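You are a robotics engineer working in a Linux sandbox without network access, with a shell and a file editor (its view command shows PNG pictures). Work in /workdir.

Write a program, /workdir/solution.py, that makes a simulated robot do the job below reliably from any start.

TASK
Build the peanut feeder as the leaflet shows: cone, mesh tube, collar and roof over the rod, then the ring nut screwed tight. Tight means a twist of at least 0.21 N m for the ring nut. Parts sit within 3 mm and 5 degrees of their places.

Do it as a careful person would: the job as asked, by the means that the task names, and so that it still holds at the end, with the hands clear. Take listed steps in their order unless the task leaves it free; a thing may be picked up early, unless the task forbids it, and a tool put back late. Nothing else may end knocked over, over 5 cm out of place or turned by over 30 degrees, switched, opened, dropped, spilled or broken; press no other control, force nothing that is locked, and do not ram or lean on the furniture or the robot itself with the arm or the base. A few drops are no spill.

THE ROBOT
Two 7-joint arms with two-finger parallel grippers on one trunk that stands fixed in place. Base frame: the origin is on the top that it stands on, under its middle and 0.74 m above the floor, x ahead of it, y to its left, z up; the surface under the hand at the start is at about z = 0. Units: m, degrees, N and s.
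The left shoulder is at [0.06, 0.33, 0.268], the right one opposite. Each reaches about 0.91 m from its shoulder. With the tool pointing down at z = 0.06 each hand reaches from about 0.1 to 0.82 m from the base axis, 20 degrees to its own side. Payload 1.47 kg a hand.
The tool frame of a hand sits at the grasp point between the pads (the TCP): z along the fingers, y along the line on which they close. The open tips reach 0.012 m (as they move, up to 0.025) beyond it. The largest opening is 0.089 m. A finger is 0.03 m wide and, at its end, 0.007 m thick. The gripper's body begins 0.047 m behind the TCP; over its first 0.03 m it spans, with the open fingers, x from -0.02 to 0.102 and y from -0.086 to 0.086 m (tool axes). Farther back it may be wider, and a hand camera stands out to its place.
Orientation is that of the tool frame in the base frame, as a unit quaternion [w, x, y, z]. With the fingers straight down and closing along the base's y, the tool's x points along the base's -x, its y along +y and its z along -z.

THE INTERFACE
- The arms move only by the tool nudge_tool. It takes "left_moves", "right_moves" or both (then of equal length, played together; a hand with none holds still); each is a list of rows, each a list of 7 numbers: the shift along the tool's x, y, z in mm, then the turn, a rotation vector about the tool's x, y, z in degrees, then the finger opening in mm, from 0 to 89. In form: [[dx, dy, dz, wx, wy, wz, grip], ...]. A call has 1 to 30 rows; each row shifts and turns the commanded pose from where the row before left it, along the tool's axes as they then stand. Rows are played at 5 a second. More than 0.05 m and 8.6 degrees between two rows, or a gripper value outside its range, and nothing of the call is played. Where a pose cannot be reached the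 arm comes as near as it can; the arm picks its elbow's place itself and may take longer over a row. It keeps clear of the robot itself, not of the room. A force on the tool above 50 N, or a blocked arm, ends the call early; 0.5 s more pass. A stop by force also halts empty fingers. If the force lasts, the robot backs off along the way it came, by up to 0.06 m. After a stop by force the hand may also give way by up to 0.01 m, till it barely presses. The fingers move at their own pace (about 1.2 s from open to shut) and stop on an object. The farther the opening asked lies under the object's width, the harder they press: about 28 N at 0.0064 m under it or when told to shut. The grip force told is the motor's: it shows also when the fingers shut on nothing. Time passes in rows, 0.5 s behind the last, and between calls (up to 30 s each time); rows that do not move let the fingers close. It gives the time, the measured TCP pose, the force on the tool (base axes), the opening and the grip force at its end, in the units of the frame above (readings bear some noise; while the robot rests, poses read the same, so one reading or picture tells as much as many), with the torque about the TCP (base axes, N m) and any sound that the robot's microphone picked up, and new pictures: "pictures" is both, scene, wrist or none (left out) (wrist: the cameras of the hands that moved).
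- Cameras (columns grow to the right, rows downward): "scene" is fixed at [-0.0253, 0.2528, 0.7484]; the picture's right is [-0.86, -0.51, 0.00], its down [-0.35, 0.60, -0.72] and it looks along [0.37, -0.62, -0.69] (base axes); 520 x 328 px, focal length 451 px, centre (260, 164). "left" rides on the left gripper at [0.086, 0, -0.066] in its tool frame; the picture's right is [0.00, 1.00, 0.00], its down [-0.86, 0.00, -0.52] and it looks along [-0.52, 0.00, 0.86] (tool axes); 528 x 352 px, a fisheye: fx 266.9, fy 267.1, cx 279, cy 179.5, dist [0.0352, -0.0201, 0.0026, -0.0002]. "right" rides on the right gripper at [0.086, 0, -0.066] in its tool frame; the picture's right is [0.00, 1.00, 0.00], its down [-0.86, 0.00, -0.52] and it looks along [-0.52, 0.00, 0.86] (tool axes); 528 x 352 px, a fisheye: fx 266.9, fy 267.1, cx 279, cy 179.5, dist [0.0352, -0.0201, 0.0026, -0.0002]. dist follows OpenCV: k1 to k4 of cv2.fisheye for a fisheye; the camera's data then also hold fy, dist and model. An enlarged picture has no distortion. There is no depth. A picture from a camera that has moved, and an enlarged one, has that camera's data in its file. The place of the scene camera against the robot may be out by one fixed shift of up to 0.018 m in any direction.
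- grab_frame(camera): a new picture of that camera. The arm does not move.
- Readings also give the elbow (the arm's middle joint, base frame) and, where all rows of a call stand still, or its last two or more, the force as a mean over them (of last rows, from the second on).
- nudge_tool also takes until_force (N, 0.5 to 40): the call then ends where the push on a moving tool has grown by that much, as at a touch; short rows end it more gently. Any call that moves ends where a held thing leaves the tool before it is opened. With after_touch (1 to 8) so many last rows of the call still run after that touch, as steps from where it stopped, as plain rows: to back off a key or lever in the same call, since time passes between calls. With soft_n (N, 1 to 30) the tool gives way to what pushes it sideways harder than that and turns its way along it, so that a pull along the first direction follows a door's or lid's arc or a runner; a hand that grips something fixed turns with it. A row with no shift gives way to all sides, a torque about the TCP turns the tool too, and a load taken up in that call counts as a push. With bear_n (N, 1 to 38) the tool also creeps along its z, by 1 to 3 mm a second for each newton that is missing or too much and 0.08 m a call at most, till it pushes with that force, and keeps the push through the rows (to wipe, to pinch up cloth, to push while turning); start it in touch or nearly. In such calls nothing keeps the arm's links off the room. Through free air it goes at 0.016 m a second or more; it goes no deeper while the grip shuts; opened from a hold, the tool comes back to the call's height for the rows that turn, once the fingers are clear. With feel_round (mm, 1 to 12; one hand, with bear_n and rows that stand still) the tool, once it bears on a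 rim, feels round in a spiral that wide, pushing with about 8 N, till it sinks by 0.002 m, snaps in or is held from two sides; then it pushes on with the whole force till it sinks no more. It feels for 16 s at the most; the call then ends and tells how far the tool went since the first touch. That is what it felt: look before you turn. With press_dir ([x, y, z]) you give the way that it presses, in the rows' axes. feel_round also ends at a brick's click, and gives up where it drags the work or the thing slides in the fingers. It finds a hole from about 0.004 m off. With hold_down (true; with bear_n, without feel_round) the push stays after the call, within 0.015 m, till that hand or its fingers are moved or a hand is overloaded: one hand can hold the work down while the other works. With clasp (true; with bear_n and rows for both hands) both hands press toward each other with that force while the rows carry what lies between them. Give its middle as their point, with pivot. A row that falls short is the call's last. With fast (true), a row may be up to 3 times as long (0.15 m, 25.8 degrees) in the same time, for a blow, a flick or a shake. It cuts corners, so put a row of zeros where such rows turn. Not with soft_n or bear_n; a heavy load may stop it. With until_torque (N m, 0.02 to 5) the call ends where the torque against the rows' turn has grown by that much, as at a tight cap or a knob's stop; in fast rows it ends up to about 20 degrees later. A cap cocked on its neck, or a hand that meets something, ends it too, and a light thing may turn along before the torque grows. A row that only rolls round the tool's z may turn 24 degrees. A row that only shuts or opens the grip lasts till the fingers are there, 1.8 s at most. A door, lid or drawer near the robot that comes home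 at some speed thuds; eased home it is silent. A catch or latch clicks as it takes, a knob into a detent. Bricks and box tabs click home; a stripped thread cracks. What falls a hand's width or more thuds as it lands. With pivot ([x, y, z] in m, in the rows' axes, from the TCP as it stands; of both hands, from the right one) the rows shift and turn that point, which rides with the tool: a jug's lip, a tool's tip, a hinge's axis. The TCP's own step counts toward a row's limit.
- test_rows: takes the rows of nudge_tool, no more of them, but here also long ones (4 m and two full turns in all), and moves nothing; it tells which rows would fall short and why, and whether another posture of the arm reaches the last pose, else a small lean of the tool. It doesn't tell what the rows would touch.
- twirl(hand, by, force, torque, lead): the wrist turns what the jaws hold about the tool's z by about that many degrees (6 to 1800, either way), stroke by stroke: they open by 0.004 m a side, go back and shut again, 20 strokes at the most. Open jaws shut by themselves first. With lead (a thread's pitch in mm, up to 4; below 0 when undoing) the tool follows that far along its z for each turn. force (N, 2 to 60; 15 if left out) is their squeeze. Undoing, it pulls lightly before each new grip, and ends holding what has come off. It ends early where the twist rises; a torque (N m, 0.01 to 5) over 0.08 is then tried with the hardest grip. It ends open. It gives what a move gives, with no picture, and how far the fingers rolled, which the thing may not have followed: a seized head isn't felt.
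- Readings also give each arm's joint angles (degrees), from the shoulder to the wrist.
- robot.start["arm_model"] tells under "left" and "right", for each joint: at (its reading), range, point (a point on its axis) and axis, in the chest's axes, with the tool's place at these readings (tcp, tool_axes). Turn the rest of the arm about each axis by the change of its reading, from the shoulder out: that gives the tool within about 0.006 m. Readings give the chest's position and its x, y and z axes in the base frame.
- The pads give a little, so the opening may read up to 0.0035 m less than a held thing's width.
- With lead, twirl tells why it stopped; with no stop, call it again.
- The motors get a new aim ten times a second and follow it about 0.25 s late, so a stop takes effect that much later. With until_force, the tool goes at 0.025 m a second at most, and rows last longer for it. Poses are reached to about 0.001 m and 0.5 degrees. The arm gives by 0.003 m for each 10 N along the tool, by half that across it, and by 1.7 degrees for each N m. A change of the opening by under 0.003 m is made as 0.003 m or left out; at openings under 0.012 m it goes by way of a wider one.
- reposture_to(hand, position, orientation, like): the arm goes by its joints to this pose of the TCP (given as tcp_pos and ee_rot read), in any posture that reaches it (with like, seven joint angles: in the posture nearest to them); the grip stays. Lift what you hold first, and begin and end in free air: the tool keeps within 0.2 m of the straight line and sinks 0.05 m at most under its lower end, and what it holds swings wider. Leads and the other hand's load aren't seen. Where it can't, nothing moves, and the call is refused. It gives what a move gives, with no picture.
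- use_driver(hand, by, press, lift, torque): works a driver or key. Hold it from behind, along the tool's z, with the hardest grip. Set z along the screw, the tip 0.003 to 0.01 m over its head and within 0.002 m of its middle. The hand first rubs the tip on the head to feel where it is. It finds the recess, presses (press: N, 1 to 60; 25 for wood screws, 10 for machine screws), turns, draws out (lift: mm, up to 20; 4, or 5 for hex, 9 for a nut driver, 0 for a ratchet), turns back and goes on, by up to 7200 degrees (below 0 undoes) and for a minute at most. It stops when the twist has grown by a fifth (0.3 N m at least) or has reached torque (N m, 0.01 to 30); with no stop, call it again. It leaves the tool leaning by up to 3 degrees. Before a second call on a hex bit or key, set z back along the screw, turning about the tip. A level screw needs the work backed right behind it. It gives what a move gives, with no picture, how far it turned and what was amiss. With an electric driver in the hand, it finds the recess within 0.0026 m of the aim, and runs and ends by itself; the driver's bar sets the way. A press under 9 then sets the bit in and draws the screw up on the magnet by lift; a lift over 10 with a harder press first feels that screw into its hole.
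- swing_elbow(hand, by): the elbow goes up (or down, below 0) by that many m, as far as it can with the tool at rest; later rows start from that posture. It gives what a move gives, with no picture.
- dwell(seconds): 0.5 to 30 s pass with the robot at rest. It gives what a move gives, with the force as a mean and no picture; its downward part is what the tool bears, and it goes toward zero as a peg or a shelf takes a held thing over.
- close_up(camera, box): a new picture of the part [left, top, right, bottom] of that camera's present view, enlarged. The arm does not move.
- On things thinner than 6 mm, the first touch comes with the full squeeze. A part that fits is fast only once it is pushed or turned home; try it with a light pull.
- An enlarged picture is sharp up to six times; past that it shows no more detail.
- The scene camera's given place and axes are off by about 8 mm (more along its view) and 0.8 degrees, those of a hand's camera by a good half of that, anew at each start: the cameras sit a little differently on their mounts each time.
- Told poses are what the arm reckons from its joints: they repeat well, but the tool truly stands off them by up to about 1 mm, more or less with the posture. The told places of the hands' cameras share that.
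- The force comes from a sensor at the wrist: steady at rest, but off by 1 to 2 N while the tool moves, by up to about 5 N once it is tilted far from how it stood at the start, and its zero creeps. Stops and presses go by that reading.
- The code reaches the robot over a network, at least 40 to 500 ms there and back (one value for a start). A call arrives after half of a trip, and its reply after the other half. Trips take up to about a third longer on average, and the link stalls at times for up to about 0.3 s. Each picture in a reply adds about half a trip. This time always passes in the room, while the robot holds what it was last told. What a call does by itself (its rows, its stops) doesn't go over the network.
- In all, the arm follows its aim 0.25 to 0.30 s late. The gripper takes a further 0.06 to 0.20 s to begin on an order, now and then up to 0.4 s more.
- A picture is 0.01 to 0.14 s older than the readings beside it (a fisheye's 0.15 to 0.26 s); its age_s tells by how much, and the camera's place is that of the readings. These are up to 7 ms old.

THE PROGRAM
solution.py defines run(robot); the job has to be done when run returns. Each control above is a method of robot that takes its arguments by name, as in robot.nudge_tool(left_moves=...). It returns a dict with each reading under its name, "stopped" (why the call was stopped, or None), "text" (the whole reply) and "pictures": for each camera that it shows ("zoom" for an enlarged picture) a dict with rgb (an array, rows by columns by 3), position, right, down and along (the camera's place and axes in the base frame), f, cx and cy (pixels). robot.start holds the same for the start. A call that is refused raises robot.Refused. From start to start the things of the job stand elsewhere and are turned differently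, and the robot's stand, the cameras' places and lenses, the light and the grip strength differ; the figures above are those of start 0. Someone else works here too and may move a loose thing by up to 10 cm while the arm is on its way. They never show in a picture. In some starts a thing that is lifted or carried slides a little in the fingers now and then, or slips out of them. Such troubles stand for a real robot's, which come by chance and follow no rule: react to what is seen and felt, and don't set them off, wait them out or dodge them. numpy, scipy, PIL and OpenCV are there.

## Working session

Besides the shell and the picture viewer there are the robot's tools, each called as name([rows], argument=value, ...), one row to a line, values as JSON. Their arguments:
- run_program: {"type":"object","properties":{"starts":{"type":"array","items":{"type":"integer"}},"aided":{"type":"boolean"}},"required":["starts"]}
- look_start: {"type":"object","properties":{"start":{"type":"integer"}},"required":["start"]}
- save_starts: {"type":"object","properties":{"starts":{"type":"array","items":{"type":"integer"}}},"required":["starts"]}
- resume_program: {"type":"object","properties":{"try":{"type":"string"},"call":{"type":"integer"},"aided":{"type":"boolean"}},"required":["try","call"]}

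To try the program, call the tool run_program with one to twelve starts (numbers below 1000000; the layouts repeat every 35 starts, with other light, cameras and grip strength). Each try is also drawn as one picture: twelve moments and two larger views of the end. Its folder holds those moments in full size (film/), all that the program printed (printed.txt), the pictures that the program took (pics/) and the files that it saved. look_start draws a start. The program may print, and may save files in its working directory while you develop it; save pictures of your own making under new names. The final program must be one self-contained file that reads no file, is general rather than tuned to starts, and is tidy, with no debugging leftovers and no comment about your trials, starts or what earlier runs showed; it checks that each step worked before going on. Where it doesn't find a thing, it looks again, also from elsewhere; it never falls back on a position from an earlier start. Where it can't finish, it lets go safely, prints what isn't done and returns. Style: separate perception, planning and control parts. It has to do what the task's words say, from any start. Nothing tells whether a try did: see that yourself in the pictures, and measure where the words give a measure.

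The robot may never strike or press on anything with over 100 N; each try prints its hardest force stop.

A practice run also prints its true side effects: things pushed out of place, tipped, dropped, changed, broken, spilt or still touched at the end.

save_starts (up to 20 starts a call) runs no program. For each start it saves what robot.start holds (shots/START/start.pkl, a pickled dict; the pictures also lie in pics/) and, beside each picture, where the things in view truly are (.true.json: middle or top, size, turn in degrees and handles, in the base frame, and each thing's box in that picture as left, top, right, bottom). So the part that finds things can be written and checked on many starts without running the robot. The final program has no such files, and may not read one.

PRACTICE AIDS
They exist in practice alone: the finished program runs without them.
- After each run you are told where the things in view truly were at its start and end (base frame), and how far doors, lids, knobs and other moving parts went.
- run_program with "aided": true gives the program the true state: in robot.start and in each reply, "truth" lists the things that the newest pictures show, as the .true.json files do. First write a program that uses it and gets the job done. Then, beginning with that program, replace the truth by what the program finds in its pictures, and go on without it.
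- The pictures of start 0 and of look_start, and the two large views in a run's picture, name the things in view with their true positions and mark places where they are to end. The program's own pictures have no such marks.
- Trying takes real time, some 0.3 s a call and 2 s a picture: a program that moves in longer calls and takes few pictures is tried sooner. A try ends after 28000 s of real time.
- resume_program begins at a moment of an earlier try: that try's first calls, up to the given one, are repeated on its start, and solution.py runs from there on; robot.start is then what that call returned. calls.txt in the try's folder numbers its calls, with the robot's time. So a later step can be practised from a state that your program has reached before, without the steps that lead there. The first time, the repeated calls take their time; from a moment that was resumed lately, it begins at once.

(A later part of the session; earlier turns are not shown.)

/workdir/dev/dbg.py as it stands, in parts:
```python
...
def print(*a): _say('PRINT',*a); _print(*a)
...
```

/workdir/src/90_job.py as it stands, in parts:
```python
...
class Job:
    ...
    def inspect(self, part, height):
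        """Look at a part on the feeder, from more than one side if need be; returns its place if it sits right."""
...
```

```bash
cd /workdir && PYTHONPATH=dev python3 - <<'E'
from ed import sub
import inspect; print(inspect.getsource(sub))
E
grep -n -E "PRINT|route to|fit (confirm|check) cone|stopped in" runs/051_start711/dbg.txt | head -70 | cut -c1-230
```

```text
def sub(f,a,b):
    f='/workdir/src/'+f if not f.startswith(('/','src','dev')) else f
    s=open(f).read(); assert s.count(a)==1,(f,a,s.count(a)); open(f,'w').write(s.replace(a,b))

2:[1] route to [260.0, -343.0, 367.0, -90.0, -31.0, 0.0] cost 0.0 min 0.0 total 2.7  cpu 0
9:[7] route to [360.0, -178.0, 367.0, -60.0, -31.0, 0.0] cost 1.2 min 1.2 total 1.3  cpu 2
13:[10] route to [280.0, 11.0, 475.0, 90.0, -19.0, 0.0] cost 1.6 min 1.2 total 1.8  cpu 3
23:[18] route to [461.0, -305.0, 238.0, 127.0, -18.0, 0.0] cost 1.2 min 1.2 total 1.3  cpu 5
28:[21] route to [378.0, -235.0, 258.0, 17.0, 0.0, 0.0] cost 0.0 min 0.0 total 0.2  cpu 6
33:[24] route to [455.0, -298.0, 243.0, -53.0, 25.0, 0.0] cost 0.4 min 0.3 total 0.5  cpu 6
45:[27] route to [171.0, -419.0, 314.0, -39.0, 0.0, 0.0] cost 0.9 min 0.9 total 3.0  cpu 9
51:[32] route to [317.0, 76.0, 196.0, 15.0, 42.0, 0.0] cost 0.7 min 0.7 total 2.0  cpu 15
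63:[44] route to [487.0, -300.0, 240.0, -40.0, 30.0, 0.0] cost 1.2 min 1.2 total 1.5  cpu 16
65:[46]    nudge pass_through<travel<view 11  t 91.5 p [454.0, -187.1, 239.6] F [-1.3, -0.8, -0.8] Tz -0.11 w 0.0 stopped in row 6 (right hand): the held thing left the tool; the commanded pose is now the measured one ['heard: thu
67:[47] PRINT Trying again to put on the cone: the cone slipped out of the fingers.
68:[47] route to [443.0, -191.0, 314.0, 20.0, 0.0, 0.0] cost 0.0 min 0.0 total 0.1  cpu 17
84:[51] route to [471.0, -235.0, 197.0, -75.0, 20.0, 0.0] cost 2.7 min 2.6 total 3.1  cpu 26
103:[60]    nudge go<reach_in<pick 6 {'until_force': 8} t 125.1 p [444.1, -155.0, 49.6] F [-0.7, 0.1, 4.1] Tz -0.07 w 32.8 stopped in row 6 (right hand): the force on the tool changed by as much as was asked; the commanded pose no
104:[60] PRINT Trying again to put on the cone: the hand did not get through (stopped in row 6 (right hand): the force on the tool changed by as much as was asked; the commanded pose now lies on the row's line, as far along as the
106:[61] route to [430.0, -152.0, 314.0, 26.0, 0.0, 0.0] cost 0.0 min 0.0 total 0.1  cpu 31
122:[65] route to [427.0, -257.0, 197.0, -105.0, 28.0, 0.0] cost 3.8 min 3.8 total 4.7  cpu 40
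141:[74]    nudge go<reach_in<pick 6 {'until_force': 8} t 161.7 p [450.8, -148.1, 52.4] F [-1.5, -0.2, -0.3] Tz -0.11 w 38.0 stopped in row 6 (right hand): the force on the tool changed by as much as was asked; the commanded pose 
142:[74] PRINT Trying again to put on the cone: the hand did not get through (stopped in row 6 (right hand): the force on the tool changed by as much as was asked; the commanded pose now lies on the row's line, as far along as the
144:[75] route to [441.0, -149.0, 314.0, 25.0, 0.0, 0.0] cost 0.0 min 0.0 total 0.2  cpu 44
160:[79] route to [483.0, -97.0, 197.0, 60.0, 20.0, 0.0] cost 3.5 min 3.4 total 4.5  cpu 51
182:[90] PRINT Trying again to put on the cone: the fingers missed the cone.
184:[91] route to [428.0, -168.0, 314.0, 24.0, 0.0, 0.0] cost 0.0 min 0.0 total 0.1  cpu 55
199:[94] route to [435.0, -68.0, 197.0, 105.0, 28.0, 0.0] cost 3.5 min 3.5 total 5.1  cpu 66
218:[103]    nudge go<reach_in<pick 6 {'until_force': 8} t 232.6 p [451.9, -156.9, 51.1] F [-0.7, 0.2, 1.6] Tz 0.02 w 38.0 stopped in row 6 (right hand): the force on the tool changed by as much as was asked; the commanded pose no
219:[103] PRINT Trying again to put on the cone: the hand did not get through (stopped in row 6 (right hand): the force on the tool changed by as much as was asked; the commanded pose now lies on the row's line, as far along as th
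221:[104] route to [443.0, -172.0, 314.0, 22.0, 0.0, 0.0] cost 0.0 min 0.0 total 0.1  cpu 70
237:[108] route to [420.0, -187.0, 197.0, -150.0, 20.0, 0.0] cost 4.1 min 4.1 total 5.7  cpu 79
249:[120] route to [460.0, -267.0, 233.0, -55.0, 35.0, 0.0] cost 0.7 min 0.7 total 0.8  cpu 80
254:[124] PRINT Trying again to put on the cone: the dish is not where it was.
255:[124] route to [371.0, -161.0, 314.0, 28.0, 0.0, 0.0] cost 0.0 min 0.0 total 0.2  cpu 81
260:[128] route to [328.0, -342.0, 233.0, 45.0, 35.0, 0.0] cost 1.1 min 1.1 total 1.2  cpu 83
261:[129]    nudge pass_through<travel<lay_aside 10  t 286.9 p [354.7, -291.0, 261.8] F [-0.4, -0.9, -0.1] Tz 0.0 w 0.0 stopped in row 7 (right hand): the held thing left the tool; the commanded pose is now the measured one ['hear
263:[130] PRINT Trying again to put on the cone: the cone slipped out of the fingers.
264:[130] route to [404.0, -287.0, 309.0, 7.0, 12.0, 0.0] cost 0.8 min 0.8 total 0.8  cpu 83
279:[133] route to [383.0, -280.0, 193.0, 25.0, 35.0, 0.0] cost 14.6 min 14.6 total 14.7  cpu 98
289:[143] route to [316.0, -334.0, 208.0, -75.0, -50.0, 0.0] cost 6.1 min 5.7 total 6.9  cpu 100
296:[150]    nudge lower<lay_aside<fetch 30 {'until_force': 3} t 346.4 p [316.3, -333.5, 27.3] F [0.3, 0.7, 1.1] Tz 0.01 w 42.4 stopped in row 11 (right hand): the force on the tool changed by as much as was asked; the commanded p
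299:[152] route to [374.0, -353.0, 309.0, -4.0, 12.0, 0.0] cost 0.8 min 0.8 total 1.0  cpu 100
315:[156] route to [415.0, -242.0, 196.0, 45.0, 42.0, 0.0] cost 0.8 min 0.8 total 0.9  cpu 110
325:[166] route to [401.0, -275.0, 240.0, -75.0, 30.0, 0.0] cost 0.8 min 0.8 total 1.0  cpu 111
330:[170] route to [372.0, -168.0, 233.0, -75.0, 42.0, 0.0] cost 0.0 min 0.0 total 0.0  cpu 112
340:[180]    nudge lower<lower_to_seat<thread 10 {'until_force': 7} t 413.8 p [373.1, -170.5, 51.3] F [-2.2, -1.2, 0.6] Tz -0.26 w 16.9 stopped in row 10 (right hand): the force on the tool changed by as much as was asked; the com
343:[182] route to [361.0, -121.0, 263.0, -75.0, -5.0, 0.0] cost 0.0 min 0.0 total 0.1  cpu 114
348:[184] route to [250.0, -61.0, 189.0, 0.0, 20.0, 0.0] cost 0.0 min 0.0 total 0.1  cpu 118
359:[195] route to [487.0, -224.0, 296.0, -75.0, 20.0, 0.0] cost 0.6 min 0.6 total 0.7  cpu 119
364:[199] route to [372.0, -169.0, 296.0, -75.0, 20.0, 0.0] cost 0.0 min 0.0 total 0.0  cpu 120
373:[208]    nudge lower<lower_to_seat<thread 17 {'until_force': 7} t 467.1 p [371.8, -167.3, 112.1] F [-1.7, -0.6, 0.5] Tz -0.09 w 54.9 stopped in row 17 (right hand): the force on the tool changed by as much as was asked; the co
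376:[210] route to [361.0, -123.0, 264.0, -75.0, -5.0, 0.0] cost 0.0 min 0.0 total 0.0  cpu 123
381:[212] route to [293.0, -222.0, 197.0, -15.0, 20.0, 0.0] cost 2.4 min 2.3 total 2.5  cpu 128
392:[223] route to [396.0, -233.0, 258.0, -70.0, 20.0, 0.0] cost 0.4 min 0.4 total 0.5  cpu 129
396:[226] route to [371.0, -163.0, 226.0, -75.0, 20.0, 0.0] cost 0.0 min 0.0 total 0.0  cpu 130
406:[236]    nudge lower<lower_to_seat<thread 10 {'until_force': 7} t 516.5 p [371.6, -164.3, 147.3] F [-1.7, -0.6, 0.1] Tz -0.09 w 17.9 stopped in row 10 (right hand): the force on the tool changed by as much as was asked; the co
409:[238] route to [361.0, -123.0, 315.0, -75.0, -5.0, 0.0] cost 0.0 min 0.0 total 0.1  cpu 132
414:[240] route to [366.0, -448.0, 195.0, -180.0, 10.0, 0.0] cost 1.4 min 1.4 total 2.4  cpu 134
424:[251]    nudge rise<travel<view 11  t 543.5 p [386.7, -448.5, 126.1] F [-1.6, -0.2, 0.4] Tz 0.02 w 0.0 stopped in row 6 (right hand): the held thing left the tool; the commanded pose is now the measured one 
426:[252] PRINT Trying again to put on the roof: the roof slipped out of the fingers.
428:[253] route to [352.0, -382.0, 304.0, -60.0, -12.0, 0.0] cost 1.6 min 0.8 total 2.5  cpu 135
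444:[257] route to [366.0, -451.0, 195.0, -180.0, 10.0, 0.0] cost 1.6 min 1.6 total 2.8  cpu 140
456:[269] route to [397.0, -222.0, 313.0, -135.0, 10.0, 0.0] cost 0.0 min 0.0 total 0.9  cpu 141
460:[272] route to [370.0, -170.0, 232.0, -120.0, 10.0, 0.0] cost 0.0 min 0.0 total 0.0  cpu 142
470:[282]    nudge lower<lower_to_seat<thread 10 {'until_force': 7} t 599.1 p [370.3, -169.1, 159.4] F [-1.7, -0.7, 0.7] Tz -0.01 w 23.9 stopped in row 10 (right hand): the force on the tool changed by as much as was asked; the co
473:[284] route to [395.0, -129.0, 318.0, -120.0, -5.0, 0.0] cost 0.0 min 0.0 total 0.0  cpu 143
478:[286] route to [306.0, -375.0, 196.0, 2.0, 25.0, 0.0] cost 14.5 min 14.5 total 14.7  cpu 148
486:[295]    nudge reach_in<pick<fetch 11 {'until_force': 3} t 627.2 p [229.6, -376.5, 28.1] F [-1.0, -0.5, 0.5] Tz -0.01 w 43.2 stopped in row 8 (right hand): the force on the tool changed by as much as was asked; the commanded p
489:[298]    nudge rise<travel<lay_aside 11  t 632.2 p [257.3, -375.4, 165.8] F [-0.6, -0.9, 0.0] Tz -0.03 w 0.0 stopped in row 9 (right hand): the held thing left the tool; the commanded pose is now the measured one 
491:[299] PRINT Trying again to put on the ring nut: the ring nut slipped out of the fingers.
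493:[300] route to [251.0, -372.0, 314.0, -13.0, 0.0, 0.0] cost 0.2 min 0.2 total 0.3  cpu 149
508:[303] route to [325.0, -393.0, 195.0, -18.0, 8.0, 0.0] cost 1.8 min 1.8 total 2.2  cpu 158
515:[311]    nudge reach_in<pick<fetch 10 {'until_force': 3} t 661.4 p [301.7, -385.6, 25.5] F [-1.3, -0.3, 1.0] Tz 0.0 w 42.9 stopped in row 8 (right hand): the force on the tool changed by as much as was asked; the commanded pos
```

```bash
cd /workdir && grep -n -E "PRINT|route to|NOWAY|arrived|stopped in" runs/051_start197/dbg.txt | sed -n '30,230p' | cut -c1-170
```

```text
107:[80] route to [347.0, 101.0, 196.0, 15.0, 42.0, 0.0] cost 2.6 min 2.6 total 3.5  cpu 31
110:[83] arrived; joint miss 1 [ 38.  44.  13.  63.  15. 109.  36.]
118:[91] route to [367.0, -164.0, 233.0, 20.0, 42.0, 0.0] cost 0.9 min 0.8 total 1.0  cpu 33
120:[92] arrived; joint miss 0 [ 21.  12.   6. 103.   3. 106.   6.]
122:[94] route to [191.0, -227.0, 233.0, 45.0, 42.0, 0.0] cost 1.0 min 1.0 total 3.2 JOINTS [[21, 12, 6, 103, 3, 106, 6], [17, -6, 19, 121, 0, 94, -1], [1, -29, 36, 141, 
125:[97] arrived; joint miss 0 [  2. -29.  36. 140.   5. 104. -18.]
132:[104]    nudge lower<lower_to_seat<thread 27 {'until_force': 7} t 196.1 p [188.4, -228.1, 87.6] F [-0.6, -0.5, -3.8] Tz 0.02 w 6.1 stopped in row 23 (right hand): the
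135:[106] route to [151.0, -90.0, 207.0, -75.0, -30.0, 0.0] cost 4.1 min 4.1 total 6.4 JOINTS [[5, -31, 34, 147, 7, 96, -17], [36, 18, 8, 91, 4, 52, 40], [41, -22, 36, 13
144:[114] arrived; joint miss 1 [ 40. -22.  37. 138.  -3.  86. 148.]
147:[115] route to [261.0, -11.0, 189.0, 15.0, 20.0, 0.0] cost 1.0 min 1.0 total 2.3  cpu 46
150:[118] arrived; joint miss 2 [ 45.  -2.   6. 125.  12.  74.  30.]
158:[126] route to [228.0, -33.0, 294.0, 45.0, 32.0, 0.0] cost 1.8 min 1.8 total 1.8  cpu 48
160:[127] arrived; joint miss 1 [ 46.   0.  10. 106.   6. 105.  11.]
162:[129] route to [190.0, -229.0, 296.0, 45.0, 20.0, 0.0] cost 1.0 min 1.0 total 3.7 JOINTS [[46, 0, 10, 106, 6, 105, 11], [-16, -45, 63, 116, -24, 77, -32], [-18, -62, 
165:[131] PRINT Trying again to put on the mesh tube: the mesh tube slipped out of the fingers.
166:[131] route to [326.0, -16.0, 296.0, 50.0, 12.0, 0.0] cost 0.8 min 0.8 total 0.8  cpu 50
168:[132] arrived; joint miss 0 [ 24.  -3.  25. 107.   1.  88.  -1.]
181:[134] route to [427.0, -11.0, 188.0, 23.0, -8.0, 0.0] cost 5.8 min 5.8 total 7.0  cpu 63
183:[136] arrived; joint miss 0 [ 20.   1.  22. 125.  -4.  47.  21.]
190:[144]    nudge rise<travel<view 11  t 285.3 p [446.9, -2.1, 201.0] F [-0.1, -0.2, -0.1] Tz 0.01 w 26.0 stopped in row 10 (right hand): the held thing left the tool; t
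192:[145] PRINT Trying again to put on the mesh tube: the mesh tube slipped out of the fingers.
193:[145] route to [394.0, -28.0, 299.0, 42.0, 0.0, 0.0] cost 0.0 min 0.0 total 0.0  cpu 64
195:[146] arrived; joint miss 1 [ 20.  -6.  21. 112.   2.  74.  -2.]
220:[149] route to [288.0, -70.0, 188.0, 203.0, -8.0, 0.0] cost 6.2 min 6.2 total 6.9  cpu 84
224:[153] arrived; joint miss 0 [  29.  -16.   16.  138.    8.   65. -162.]
231:[161]    nudge rise<travel<view 11  t 335.6 p [277.9, -73.7, 127.3] F [-0.5, -0.3, -0.3] Tz 0.0 w 18.1 stopped in row 6 (right hand): the held thing left the tool; th
233:[162] PRINT Trying again to put on the mesh tube: the mesh tube slipped out of the fingers.
235:[163] route to [352.0, -19.0, 296.0, 47.0, 12.0, 0.0] cost 0.8 min 0.8 total 1.7  cpu 85
239:[166] arrived; joint miss 2 [ 15.   0.  32. 104.  -0.  88.   0.]
252:[168] route to [404.0, -23.0, 189.0, 23.0, 15.0, 0.0] cost 1.5 min 1.5 total 1.5  cpu 97
254:[170] arrived; joint miss 1 [ 14.  13.  28. 108.  -1.  75.  20.]
262:[178] route to [292.0, -131.0, 319.0, 43.0, 25.0, 0.0] cost 3.8 min 3.8 total 3.8  cpu 98
264:[179] arrived; joint miss 1 [ 11. -13.  27. 113.   3. 104.  -7.]
266:[181] route to [190.0, -221.0, 292.0, -105.0, -75.0, 0.0] cost 0.9 min 0.9 total 4.0 JOINTS [[11, -13, 27, 113, 3, 104, -7], [30, -4, 17, 124, -20, 104, 48], [-28, -3
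274:[189] arrived; joint miss 2 [-28. -32.  83. 129. -11. 121. 138.]
281:[196]    nudge lower<lower_to_seat<thread 17 {'until_force': 7} t 414.3 p [189.9, -221.5, 110.0] F [-0.1, -0.1, 0.8] Tz 0.07 w 54.7 stopped in row 15 (right hand): th
284:[198] route to [177.0, -86.0, 208.0, -85.0, -30.0, 0.0] cost 2.1 min 2.1 total 4.3  cpu 103
286:[199] arrived; joint miss 2 [ 83. -14.  -9. 134. -12.  88. 164.]
289:[200] route to [431.0, -97.0, 196.0, 60.0, 10.0, 0.0] cost 2.6 min 2.6 total 4.6  cpu 109
294:[205] arrived; joint miss 1 [ 69.   4. -36. 118.  -3.  69. -25.]
302:[213] route to [267.0, -90.0, 254.0, 60.0, 35.0, 0.0] cost 2.1 min 2.1 total 2.3  cpu 110
304:[214] arrived; joint miss 2 [ 75.  -1. -22. 114.  -4. 102.  -7.]
306:[216] route to [186.0, -234.0, 226.0, 60.0, 10.0, 0.0] cost 1.3 min 1.3 total 4.4 JOINTS [[75, -1, -22, 114, -4, 102, -7], [7, -9, 62, 106, 11, 131, -65], [-20, -82, 
315:[225] arrived; joint miss 3 [-23. -84.  39. 156.  30. 106. -70.]
323:[233]    nudge lower<lower_to_seat<thread 10 {'until_force': 7} t 486.9 p [184.6, -233.9, 147.2] F [-0.7, -0.2, 1.2] Tz 0.02 w 18.1 stopped in row 9 (right hand): the
326:[235] route to [163.0, -87.0, 259.0, -80.0, -30.0, 0.0] cost 4.5 min 4.5 total 7.3 JOINTS [[-20, -87, 42, 161, 34, 104, -69], [-13, -7, 37, 132, 31, 82, 42], [38, -22
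337:[245] arrived; joint miss 2 [ 37. -23.  36. 130.  -3.  94. 148.]
340:[246] route to [385.0, -283.0, 193.0, -150.0, 0.0, 0.0] cost 3.4 min 3.4 total 6.0 JOINTS [[37, -23, 36, 130, -3, 94, 148], [14, -24, 27, 139, 3, 77, 149], [-11, -27,
344:[250] arrived; joint miss 1 [-11. -27.  18. 147.  10.  59. 150.]
351:[258]    nudge rise<travel<view 11  t 531.0 p [385.0, -282.7, 125.5] F [-0.5, 0.2, 0.2] Tz -0.01 w 0.0 stopped in row 6 (right hand): the held thing left the tool; th
353:[259] PRINT Trying again to put on the roof: the roof slipped out of the fingers.
355:[260] route to [461.0, -196.0, 277.0, 48.0, 25.0, 0.0] cost 2.5 min 2.4 total 3.8  cpu 123
359:[263] arrived; joint miss 0 [  6.   9.  20.  97. -12.  98. -21.]
372:[265] route to [409.0, -212.0, 196.0, 75.0, 28.0, 0.0] cost 3.6 min 3.5 total 3.8  cpu 130
374:[267] arrived; joint miss 1 [  7.  -2.  23. 125. -19.  79. -38.]
382:[275] route to [153.0, -67.0, 250.0, 60.0, 40.0, 0.0] cost 0.8 min 0.8 total 1.0  cpu 131
385:[277] arrived; joint miss 1 [ 24.  -5.  41. 119.   6. 105.   3.]
387:[279] route to [189.0, -229.0, 235.0, 60.0, 28.0, 0.0] cost 1.0 min 1.0 total 3.5 JOINTS [[24, -5, 41, 119, 6, 105, 3], [1, -17, 49, 131, -30, 93, -15], [-16, -62, 47
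393:[285] arrived; joint miss 1 [-15. -61.  46. 147.  17. 103. -53.]
401:[293]    nudge lower<lower_to_seat<thread 10 {'until_force': 7} t 598.9 p [188.7, -229.0, 163.5] F [-1.1, 0.4, 1.3] Tz 0.08 w 23.2 stopped in row 9 (right hand): the 
404:[295] route to [164.0, -87.0, 262.0, -80.0, -30.0, 0.0] cost 4.5 min 4.5 total 7.0 JOINTS [[-12, -60, 50, 152, 21, 97, -51], [-23, -21, 35, 119, -5, 86, 55], [38, -23
415:[305] arrived; joint miss 1 [ 37. -23.  35. 130.  -3.  95. 147.]
418:[306] route to [188.0, -230.0, 237.0, -30.0, 0.0, 0.0] cost 4.6 min 4.6 total 7.6 JOINTS [[37, -23, 35, 130, -3, 95, 147], [-25, -30, 28, 121, -2, 88, 92], [-17, -85,
425:[313] arrived; joint miss 2 [-15. -84.  28. 159.  29. 102.  25.]
434:[323]    nudge move_feeder<make_room<put_on 9 {'until_force': 4} t 648.7 p [252.0, -192.7, 177.2] F [-0.5, 0.5, -4.1] Tz 0.0 w 5.5 stopped in row 9 (right hand): the 
437:[325] route to [345.0, -122.0, 277.0, 36.0, 25.0, 0.0] cost 1.7 min 1.7 total 1.8  cpu 142
440:[327] arrived; joint miss 1 [-33.  -8.  65. 111.   5.  98.  -6.]
445:[332] route to [308.0, -103.0, 358.0, 42.0, 25.0, 0.0] cost 2.5 min 2.5 total 2.5  cpu 145
447:[333] arrived; joint miss 1 [-30. -15.  64. 100.   8. 111. -12.]
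451:[337] route to [253.0, -192.0, 237.0, 15.0, 0.0, 0.0] cost 3.2 min 3.2 total 3.2  cpu 151
453:[339] arrived; joint miss 1 [-15. -64.  35. 153.  32.  87. -14.]
462:[349]    nudge move_feeder<make_room<put_on 9 {'until_force': 4} t 690.5 p [291.2, -257.4, 176.4] F [-0.6, 0.6, -4.1] Tz 0.0 w 5.5 stopped in row 9 (right hand): the 
465:[351] route to [382.0, -187.0, 277.0, 37.0, 25.0, 0.0] cost 2.2 min 2.2 total 2.3  cpu 151
467:[352] arrived; joint miss 1 [-37.  -7.  61. 111.  -0.  97. -15.]
472:[357] route to [308.0, -103.0, 358.0, 42.0, 25.0, 0.0] cost 2.5 min 2.5 total 2.5  cpu 155
474:[358] arrived; joint miss 1 [-31. -15.  63. 100.   9. 111. -12.]
477:[361] route to [292.0, -258.0, 237.0, 15.0, 0.0, 0.0] cost 3.2 min 3.2 total 3.2  cpu 162
479:[363] arrived; joint miss 1 [-24. -57.  30. 153.  26.  82. -25.]
488:[373]    nudge move_feeder<make_room<put_on 9 {'until_force': 4} t 731.9 p [328.8, -322.8, 175.9] F [-0.3, 0.9, -2.1] Tz -0.01 w 5.5 stopped in row 9 (right hand): th
491:[375] route to [413.0, -246.0, 277.0, 41.0, 25.0, 0.0] cost 3.0 min 2.9 total 3.1  cpu 163
493:[376] arrived; joint miss 3 [-35.  -5.  52. 111.  -6.  95. -24.]
498:[381] route to [417.0, -298.0, 290.0, -87.0, -12.0, 0.0] cost 2.6 min 2.6 total 2.8  cpu 166
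501:[383] arrived; joint miss 3 [-61. -47.  54. 128.  25.  81.  67.]
506:[388] route to [459.0, -191.0, 296.0, 37.0, 12.0, 0.0] cost 1.5 min 1.4 total 1.7  cpu 169
509:[390] arrived; joint miss 3 [-42.  -3.  62. 106.  -1.  87. -17.]
514:[395] route to [162.0, -356.0, 241.0, -40.0, 0.0, 0.0] cost 2.9 min 2.4 total 4.9  cpu 172
517:[397] arrived; joint miss 1 [-41. -89.  11. 163.  11. 105.   2.]
519:[399] route to [308.0, -103.0, 358.0, 42.0, 25.0, 0.0] cost 2.5 min 2.5 total 5.4  cpu 174
522:[401] arrived; joint miss 1 [-25. -13.  60. 100.   7. 111. -10.]
525:[404] route to [257.0, -384.0, 192.0, -180.0, -30.0, 0.0] cost 22.9 min 22.9 total 29.2 JOINTS [[-25, -13, 60, 100, 7, 111, -10], [-13, -21, 66, 109, -6, 99, 106], [-
535:[414] route to [257.0, -384.0, 192.0, -180.0, -30.0, 0.0] cost 34.9 min 34.9 total 38.8  cpu 183
537:[416] route to [257.0, -384.0, 192.0, -180.0, -30.0, 0.0] cost 46.9 min 46.9 total 50.7  cpu 183
539:[418] PRINT Trying again to put on the ring nut: the arm does not get where it should.
540:[418] route to [228.0, -343.0, 290.0, -147.0, -12.0, 0.0] cost 3.5 min 2.5 total 5.9  cpu 184
542:[419] arrived; joint miss 1 [-28. -59.  20. 147.   7.  99. 128.]
544:[421] route to [257.0, -384.0, 192.0, -180.0, -30.0, 0.0] cost 58.8 min 58.8 total 62.4  cpu 192
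546:[423] route to [257.0, -384.0, 192.0, -180.0, -30.0, 0.0] cost 70.8 min 70.8 total 74.3  cpu 193
548:[425] route to [257.0, -384.0, 192.0, -180.0, -30.0, 0.0] cost 82.8 min 82.8 total 86.5  cpu 193
550:[427] PRINT Trying again to put on the ring nut: the arm does not get where it should.
551:[427] route to [228.0, -343.0, 290.0, -147.0, -12.0, 0.0] cost 3.5 min 2.5 total 5.8  cpu 194
553:[428] arrived; joint miss 2 [-29. -60.  20. 147.   8.  99. 128.]
555:[430] route to [257.0, -384.0, 192.0, -180.0, -30.0, 0.0] cost 94.5 min 94.5 total 97.9  cpu 201
557:[432] NOWAY from [   0.257   -0.384    0.192 -180.03   -30.128   -0.111] [-50. -31.  37. 146.   7.  89. 156.] min cost 106.5 [   0.257   -0.384    0.192 -180.     -30
558:[432] route to [228.0, -343.0, 290.0, -147.0, -12.0, 0.0] cost 3.5 min 2.5 total 5.6  cpu 201
560:[433] arrived; joint miss 1 [-30. -60.  20. 147.   8.  99. 127.]
562:[435] route to [250.0, -302.0, 197.0, -135.0, -40.0, 0.0] cost 31.6 min 31.6 total 46.1  cpu 205
564:[437] route to [246.0, -293.0, 197.0, -135.0, -40.0, 0.0] cost 43.0 min 43.0 total 57.5  cpu 205
566:[439] route to [250.0, -302.0, 197.0, -135.0, -40.0, 0.0] cost 49.6 min 49.6 total 64.1  cpu 206
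568:[441] PRINT Trying again to put on the ring nut: the arm does not get where it should.
569:[441] route to [245.0, -337.0, 192.0, -150.0, -30.0, 0.0] cost 76.2 min 76.2 total 90.7  cpu 213
571:[443] NOWAY from [   0.245   -0.337    0.192 -149.864  -30.022    0.079] [-36. -42.  42. 151.   8.  88. 139.] min cost 88.2 [   0.245   -0.337    0.192 -150.     -30.
572:[443] route to [228.0, -343.0, 290.0, -147.0, -12.0, 0.0] cost 3.5 min 2.5 total 3.5  cpu 214
574:[444] arrived; joint miss 0 [-31. -60.  21. 147.   8.  99. 126.]
576:[446] route to [246.0, -292.0, 197.0, -135.0, -40.0, 0.0] cost 61.0 min 61.0 total 75.5  cpu 218
578:[448] route to [250.0, -302.0, 197.0, -135.0, -40.0, 0.0] cost 67.5 min 67.5 total 82.0  cpu 218
580:[450] route to [246.0, -292.0, 197.0, -135.0, -40.0, 0.0] cost 79.0 min 79.0 total 93.5  cpu 219
582:[452] PRINT Trying again to put on the ring nut: the arm does not get where it should.
583:[452] NOWAY from [   0.246   -0.292    0.196 -135.091  -40.218    0.224] [-34. -37.  55. 145.   6.  93. 140.] min cost 110.4 [   0.257   -0.384    0.192 -180.     -30
584:[452] route to [228.0, -343.0, 290.0, -147.0, -12.0, 0.0] cost 3.5 min 2.5 total 3.5  cpu 225
586:[453] arrived; joint miss 1 [-31. -60.  20. 147.   8.  99. 126.]
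588:[455] NOWAY from [   0.227   -0.344    0.29  -146.461  -11.595   -0.136] [-31. -60.  20. 147.   8.  99. 126.] min cost 85.5 [   0.251   -0.302    0.197 -135.     -40.
589:[455] PRINT Trying again to put on the ring nut: no safe way for the arm.
590:[455] NOWAY from [   0.227   -0.344    0.29  -146.461  -11.595   -0.136] [-31. -60.  20. 147.   8.  99. 126.] min cost 110.5 [   0.257   -0.384    0.192 -180.     -30
591:[455] route to [228.0, -343.0, 290.0, -147.0, -12.0, 0.0] cost 3.5 min 2.5 total 3.5  cpu 236
593:[456] arrived; joint miss 0 [-31. -60.  21. 146.   8.  99. 126.]
595:[458] NOWAY from [   0.228   -0.343    0.29  -146.925  -12.209   -0.032] [-31. -60.  21. 146.   8.  99. 126.] min cost 85.5 [   0.25    -0.302    0.197 -135.     -40.
596:[458] PRINT Trying again to put on the ring nut: no safe way for the arm.
597:[458] route to [328.0, -324.0, 237.0, -165.0, 0.0, 0.0] cost 1.5 min 1.5 total 1.5  cpu 243
599:[460] arrived; joint miss 0 [-38. -49.  31. 150.  23.  77. 143.]
607:[469]    nudge move_feeder<make_room<put_on 10 {'until_force': 10} t 935.6 p [328.4, -249.2, 183.1] F [0.0, 1.0, 0.2] Tz 0.0 w 0.0 stopped in row 10 (right hand): the
611:[472] route to [420.0, -178.0, 277.0, 37.0, 25.0, 0.0] cost 2.1 min 1.8 total 2.7  cpu 245
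615:[475] arrived; joint miss 2 [ -6.   5.  34. 103.  -6.  98.  -8.]
620:[480] route to [459.0, -191.0, 296.0, 37.0, 12.0, 0.0] cost 1.5 min 1.4 total 1.7  cpu 248
622:[481] arrived; joint miss 1 [-10.  -1.  30. 106.  -3.  87. -16.]
627:[486] route to [308.0, -103.0, 358.0, 42.0, 25.0, 0.0] cost 2.5 min 2.5 total 2.7  cpu 251
629:[487] arrived; joint miss 1 [  0.  -8.  39. 101.   3. 110.  -4.]
632:[490] route to [253.0, -360.0, 192.0, 15.0, 30.0, 0.0] cost 24.2 min 22.9 total 26.5  cpu 260
635:[493] route to [257.0, -384.0, 192.0, 0.0, 30.0, 0.0] cost 30.7 min 29.9 total 34.7 JOINTS [[-20, -29, 19, 148, -1, 88, -20], [-44, -35, 36, 147, 8, 90, -29], [-70, -
640:[498] arrived; joint miss 2 [-68. -41.  51. 145.  15.  91. -35.]
645:[504]    nudge reach_in<pick<fetch 11 {'until_force': 3} t 1004.4 p [163.6, -384.6, 24.0] F [-0.1, 0.7, 1.1] Tz 0.06 w 68.8 stopped in row 11 (right hand): the force 
651:[509] route to [175.0, -299.0, 299.0, -129.0, 0.0, 0.0] cost 4.3 min 4.3 total 6.7 JOINTS [[-26, -49, 27, 158, 14, 99, -15], [-21, -55, 27, 137, -20, 66, 28], [-16, -
658:[515] arrived; joint miss 2 [-17. -79.  11. 152.  12. 107. 117.]
672:[518] route to [232.0, -243.0, 192.0, 45.0, 30.0, 0.0] cost 25.0 min 24.2 total 27.9  cpu 279
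677:[523] route to [256.0, -333.0, 192.0, -15.0, 30.0, 0.0] cost 24.2 min 24.2 total 27.8  cpu 280
680:[526] route to [256.0, -333.0, 192.0, -15.0, 30.0, 0.0] cost 36.2 min 36.2 total 39.7  cpu 280
682:[528] PRINT Trying again to put on the ring nut: the arm does not get where it should.
683:[528] route to [238.0, -294.0, 290.0, -168.0, -12.0, 0.0] cost 4.4 min 4.4 total 7.2 JOINTS [[-26, -28, 18, 147, 10, 90, 0], [-5, -55, 58, 146, -18, 78, 61], [-23, -5
692:[536] arrived; joint miss 1 [-24. -55.  22. 143.  13. 101. 157.]
706:[539] route to [255.0, -334.0, 192.0, -15.0, 30.0, 0.0] cost 48.0 min 48.0 total 53.2 JOINTS [[-24, -55, 22, 143, 13, 101, 157], [-29, -52, 29, 136, -19, 65, 52], [-4
715:[548] route to [255.0, -334.0, 192.0, -15.0, 30.0, 0.0] cost 60.0 min 60.0 total 62.5  cpu 298
717:[550] route to [255.0, -334.0, 192.0, -15.0, 30.0, 0.0] cost 72.0 min 61.9 total 74.7  cpu 299
719:[552] PRINT Trying again to put on the ring nut: the arm does not get where it should.
720:[552] route to [238.0, -294.0, 290.0, -168.0, -12.0, 0.0] cost 4.4 min 4.4 total 6.8 JOINTS [[-40, -31, 30, 147, 14, 91, -6], [-20, -37, 60, 101, 4, 48, 79], [-23, -5
729:[560] arrived; joint miss 1 [-24. -56.  22. 144.  13. 101. 156.]
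743:[563] route to [231.0, -242.0, 192.0, 45.0, 30.0, 0.0] cost 62.0 min 62.0 total 79.6 JOINTS [[-24, -56, 22, 144, 13, 101, 156], [-21, -10, 62, 129, -38, 103, 46], [-1
753:[573] route to [245.0, -262.0, 192.0, -150.0, -30.0, 0.0] cost 67.5 min 67.5 total 82.8  cpu 318
758:[578] route to [255.0, -333.0, 192.0, -15.0, 30.0, 0.0] cost 83.9 min 74.0 total 89.0 JOINTS [[-48, -57, 60, 145, 26, 99, 133], [-13, 9, 58, 113, 7, 117, 34], [-42, -
766:[586] PRINT Trying again to put on the ring nut: the arm does not get where it should.
767:[586] route to [238.0, -294.0, 290.0, -168.0, -12.0, 0.0] cost 4.4 min 4.4 total 6.8 JOINTS [[-40, -30, 30, 147, 14, 91, -6], [-19, -37, 60, 101, 4, 48, 79], [-23, -5
776:[594] arrived; joint miss 1 [-24. -56.  22. 144.  13. 101. 156.]
790:[597] route to [231.0, -243.0, 192.0, 45.0, 30.0, 0.0] cost 74.0 min 74.0 total 91.6 JOINTS [[-24, -56, 22, 144, 13, 101, 156], [-20, -5, 57, 110, -4, 68, 76], [-1, -
800:[607] route to [245.0, -262.0, 192.0, -150.0, -30.0, 0.0] cost 79.5 min 79.5 total 94.8  cpu 338
805:[612] NOWAY from [   0.245   -0.263    0.191 -149.905  -29.75    -0.077] [-43. -52.  57. 146.  23.  96. 138.] min cost 86.0 [ 0.231 -0.243  0.192 45.    30.     0.   
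806:[612] route to [168.0, -307.0, 349.0, -128.0, 0.0, 0.0] cost 4.8 min 4.4 total 4.9  cpu 340
808:[613] arrived; joint miss 1 [-24. -75.  10. 142.  10. 112. 111.]
822:[616] route to [265.0, -179.0, 197.0, 45.0, 40.0, 0.0] cost 4.6 min 4.2 total 5.4  cpu 351
827:[621] arrived; joint miss 1 [  6.  -6.  33. 129.  -1.  95.  -7.]
833:[626] route to [173.0, -299.0, 299.0, -128.0, 0.0, 0.0] cost 4.4 min 4.4 total 4.9  cpu 351
838:[630] arrived; joint miss 0 [-21. -80.  12. 152.  13. 108. 113.]
851:[632] route to [324.0, -278.0, 196.0, 15.0, 45.0, 0.0] cost 30.1 min 30.1 total 34.0  cpu 369
855:[636] arrived; joint miss 0 [ -3.   2.  16. 123.  -2. 100.  -1.]
860:[642]    nudge reach_in<pick<fetch 10 {'until_force': 3} t 1346.2 p [171.5, -319.7, 24.0] F [-1.0, 1.1, 1.5] Tz 0.16 w 68.4 stopped in row 10 (right hand): the force 
866:[647] route to [372.0, -180.0, 358.0, 35.0, 25.0, 0.0] cost 3.0 min 3.0 total 3.8  cpu 370
868:[648] arrived; joint miss 1 [  6.  -4.  21.  98.  -2. 110.  -9.]
881:[650] route to [172.0, -126.0, 196.0, -70.0, -45.0, 0.0] cost 4.8 min 4.8 total 6.8  cpu 385
885:[654] arrived; joint miss 13 [  1. -47.  73. 139.   8.  90. 122.]
890:[660]    nudge reach_in<pick<fetch 10 {'until_force': 3} t 1402.7 p [228.0, -273.2, 27.5] F [-0.6, 1.2, 1.5] Tz 0.06 w 42.4 stopped in row 7 (right hand): the force o
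894:[663] route to [406.0, -270.0, 297.0, -90.0, -12.0, 0.0] cost 1.5 min 1.5 total 1.7  cpu 386
897:[665] arrived; joint miss 5 [ -9. -25.  22. 128.  -3.  77. 102.]
899:[667] route to [406.0, -321.0, 239.0, 90.0, 59.0, 0.0] cost 0.0 min 0.0 total 2.6  cpu 387
903:[671] arrived; joint miss 0 [ 11.  -4.  22. 132. -45.  92. -42.]
909:[677]    nudge lower<lower_to_seat<thread 19 {'until_force': 4} t 1436.7 p [405.4, -320.7, 178.2] F [-0.6, 2.1, 0.5] Tz 0.19 w 29.6 stopped in row 14 (right hand): th
912:[679] route to [404.0, -219.0, 295.0, 90.0, 35.0, 0.0] cost 1.8 min 1.8 total 1.9  cpu 390
914:[680] arrived; joint miss 0 [ 13. -10.  22. 119. -25.  91. -52.]
917:[682] route to [403.0, -219.0, 295.0, 91.0, 35.0, 0.0] cost 1.9 min 1.9 total 1.9  cpu 391
919:[683] arrived; joint miss 0 [ 13. -10.  22. 119. -25.  91. -52.]
922:[685] route to [406.0, -344.0, 253.0, -75.0, 0.0, 0.0] cost 1.9 min 1.9 total 3.5  cpu 392
926:[689] arrived; joint miss 0 [-15. -26.  11. 137.   5.  68.  68.]
947:[714] PRINT Stopped: practice time limit. Not done: tighten the nut.
```

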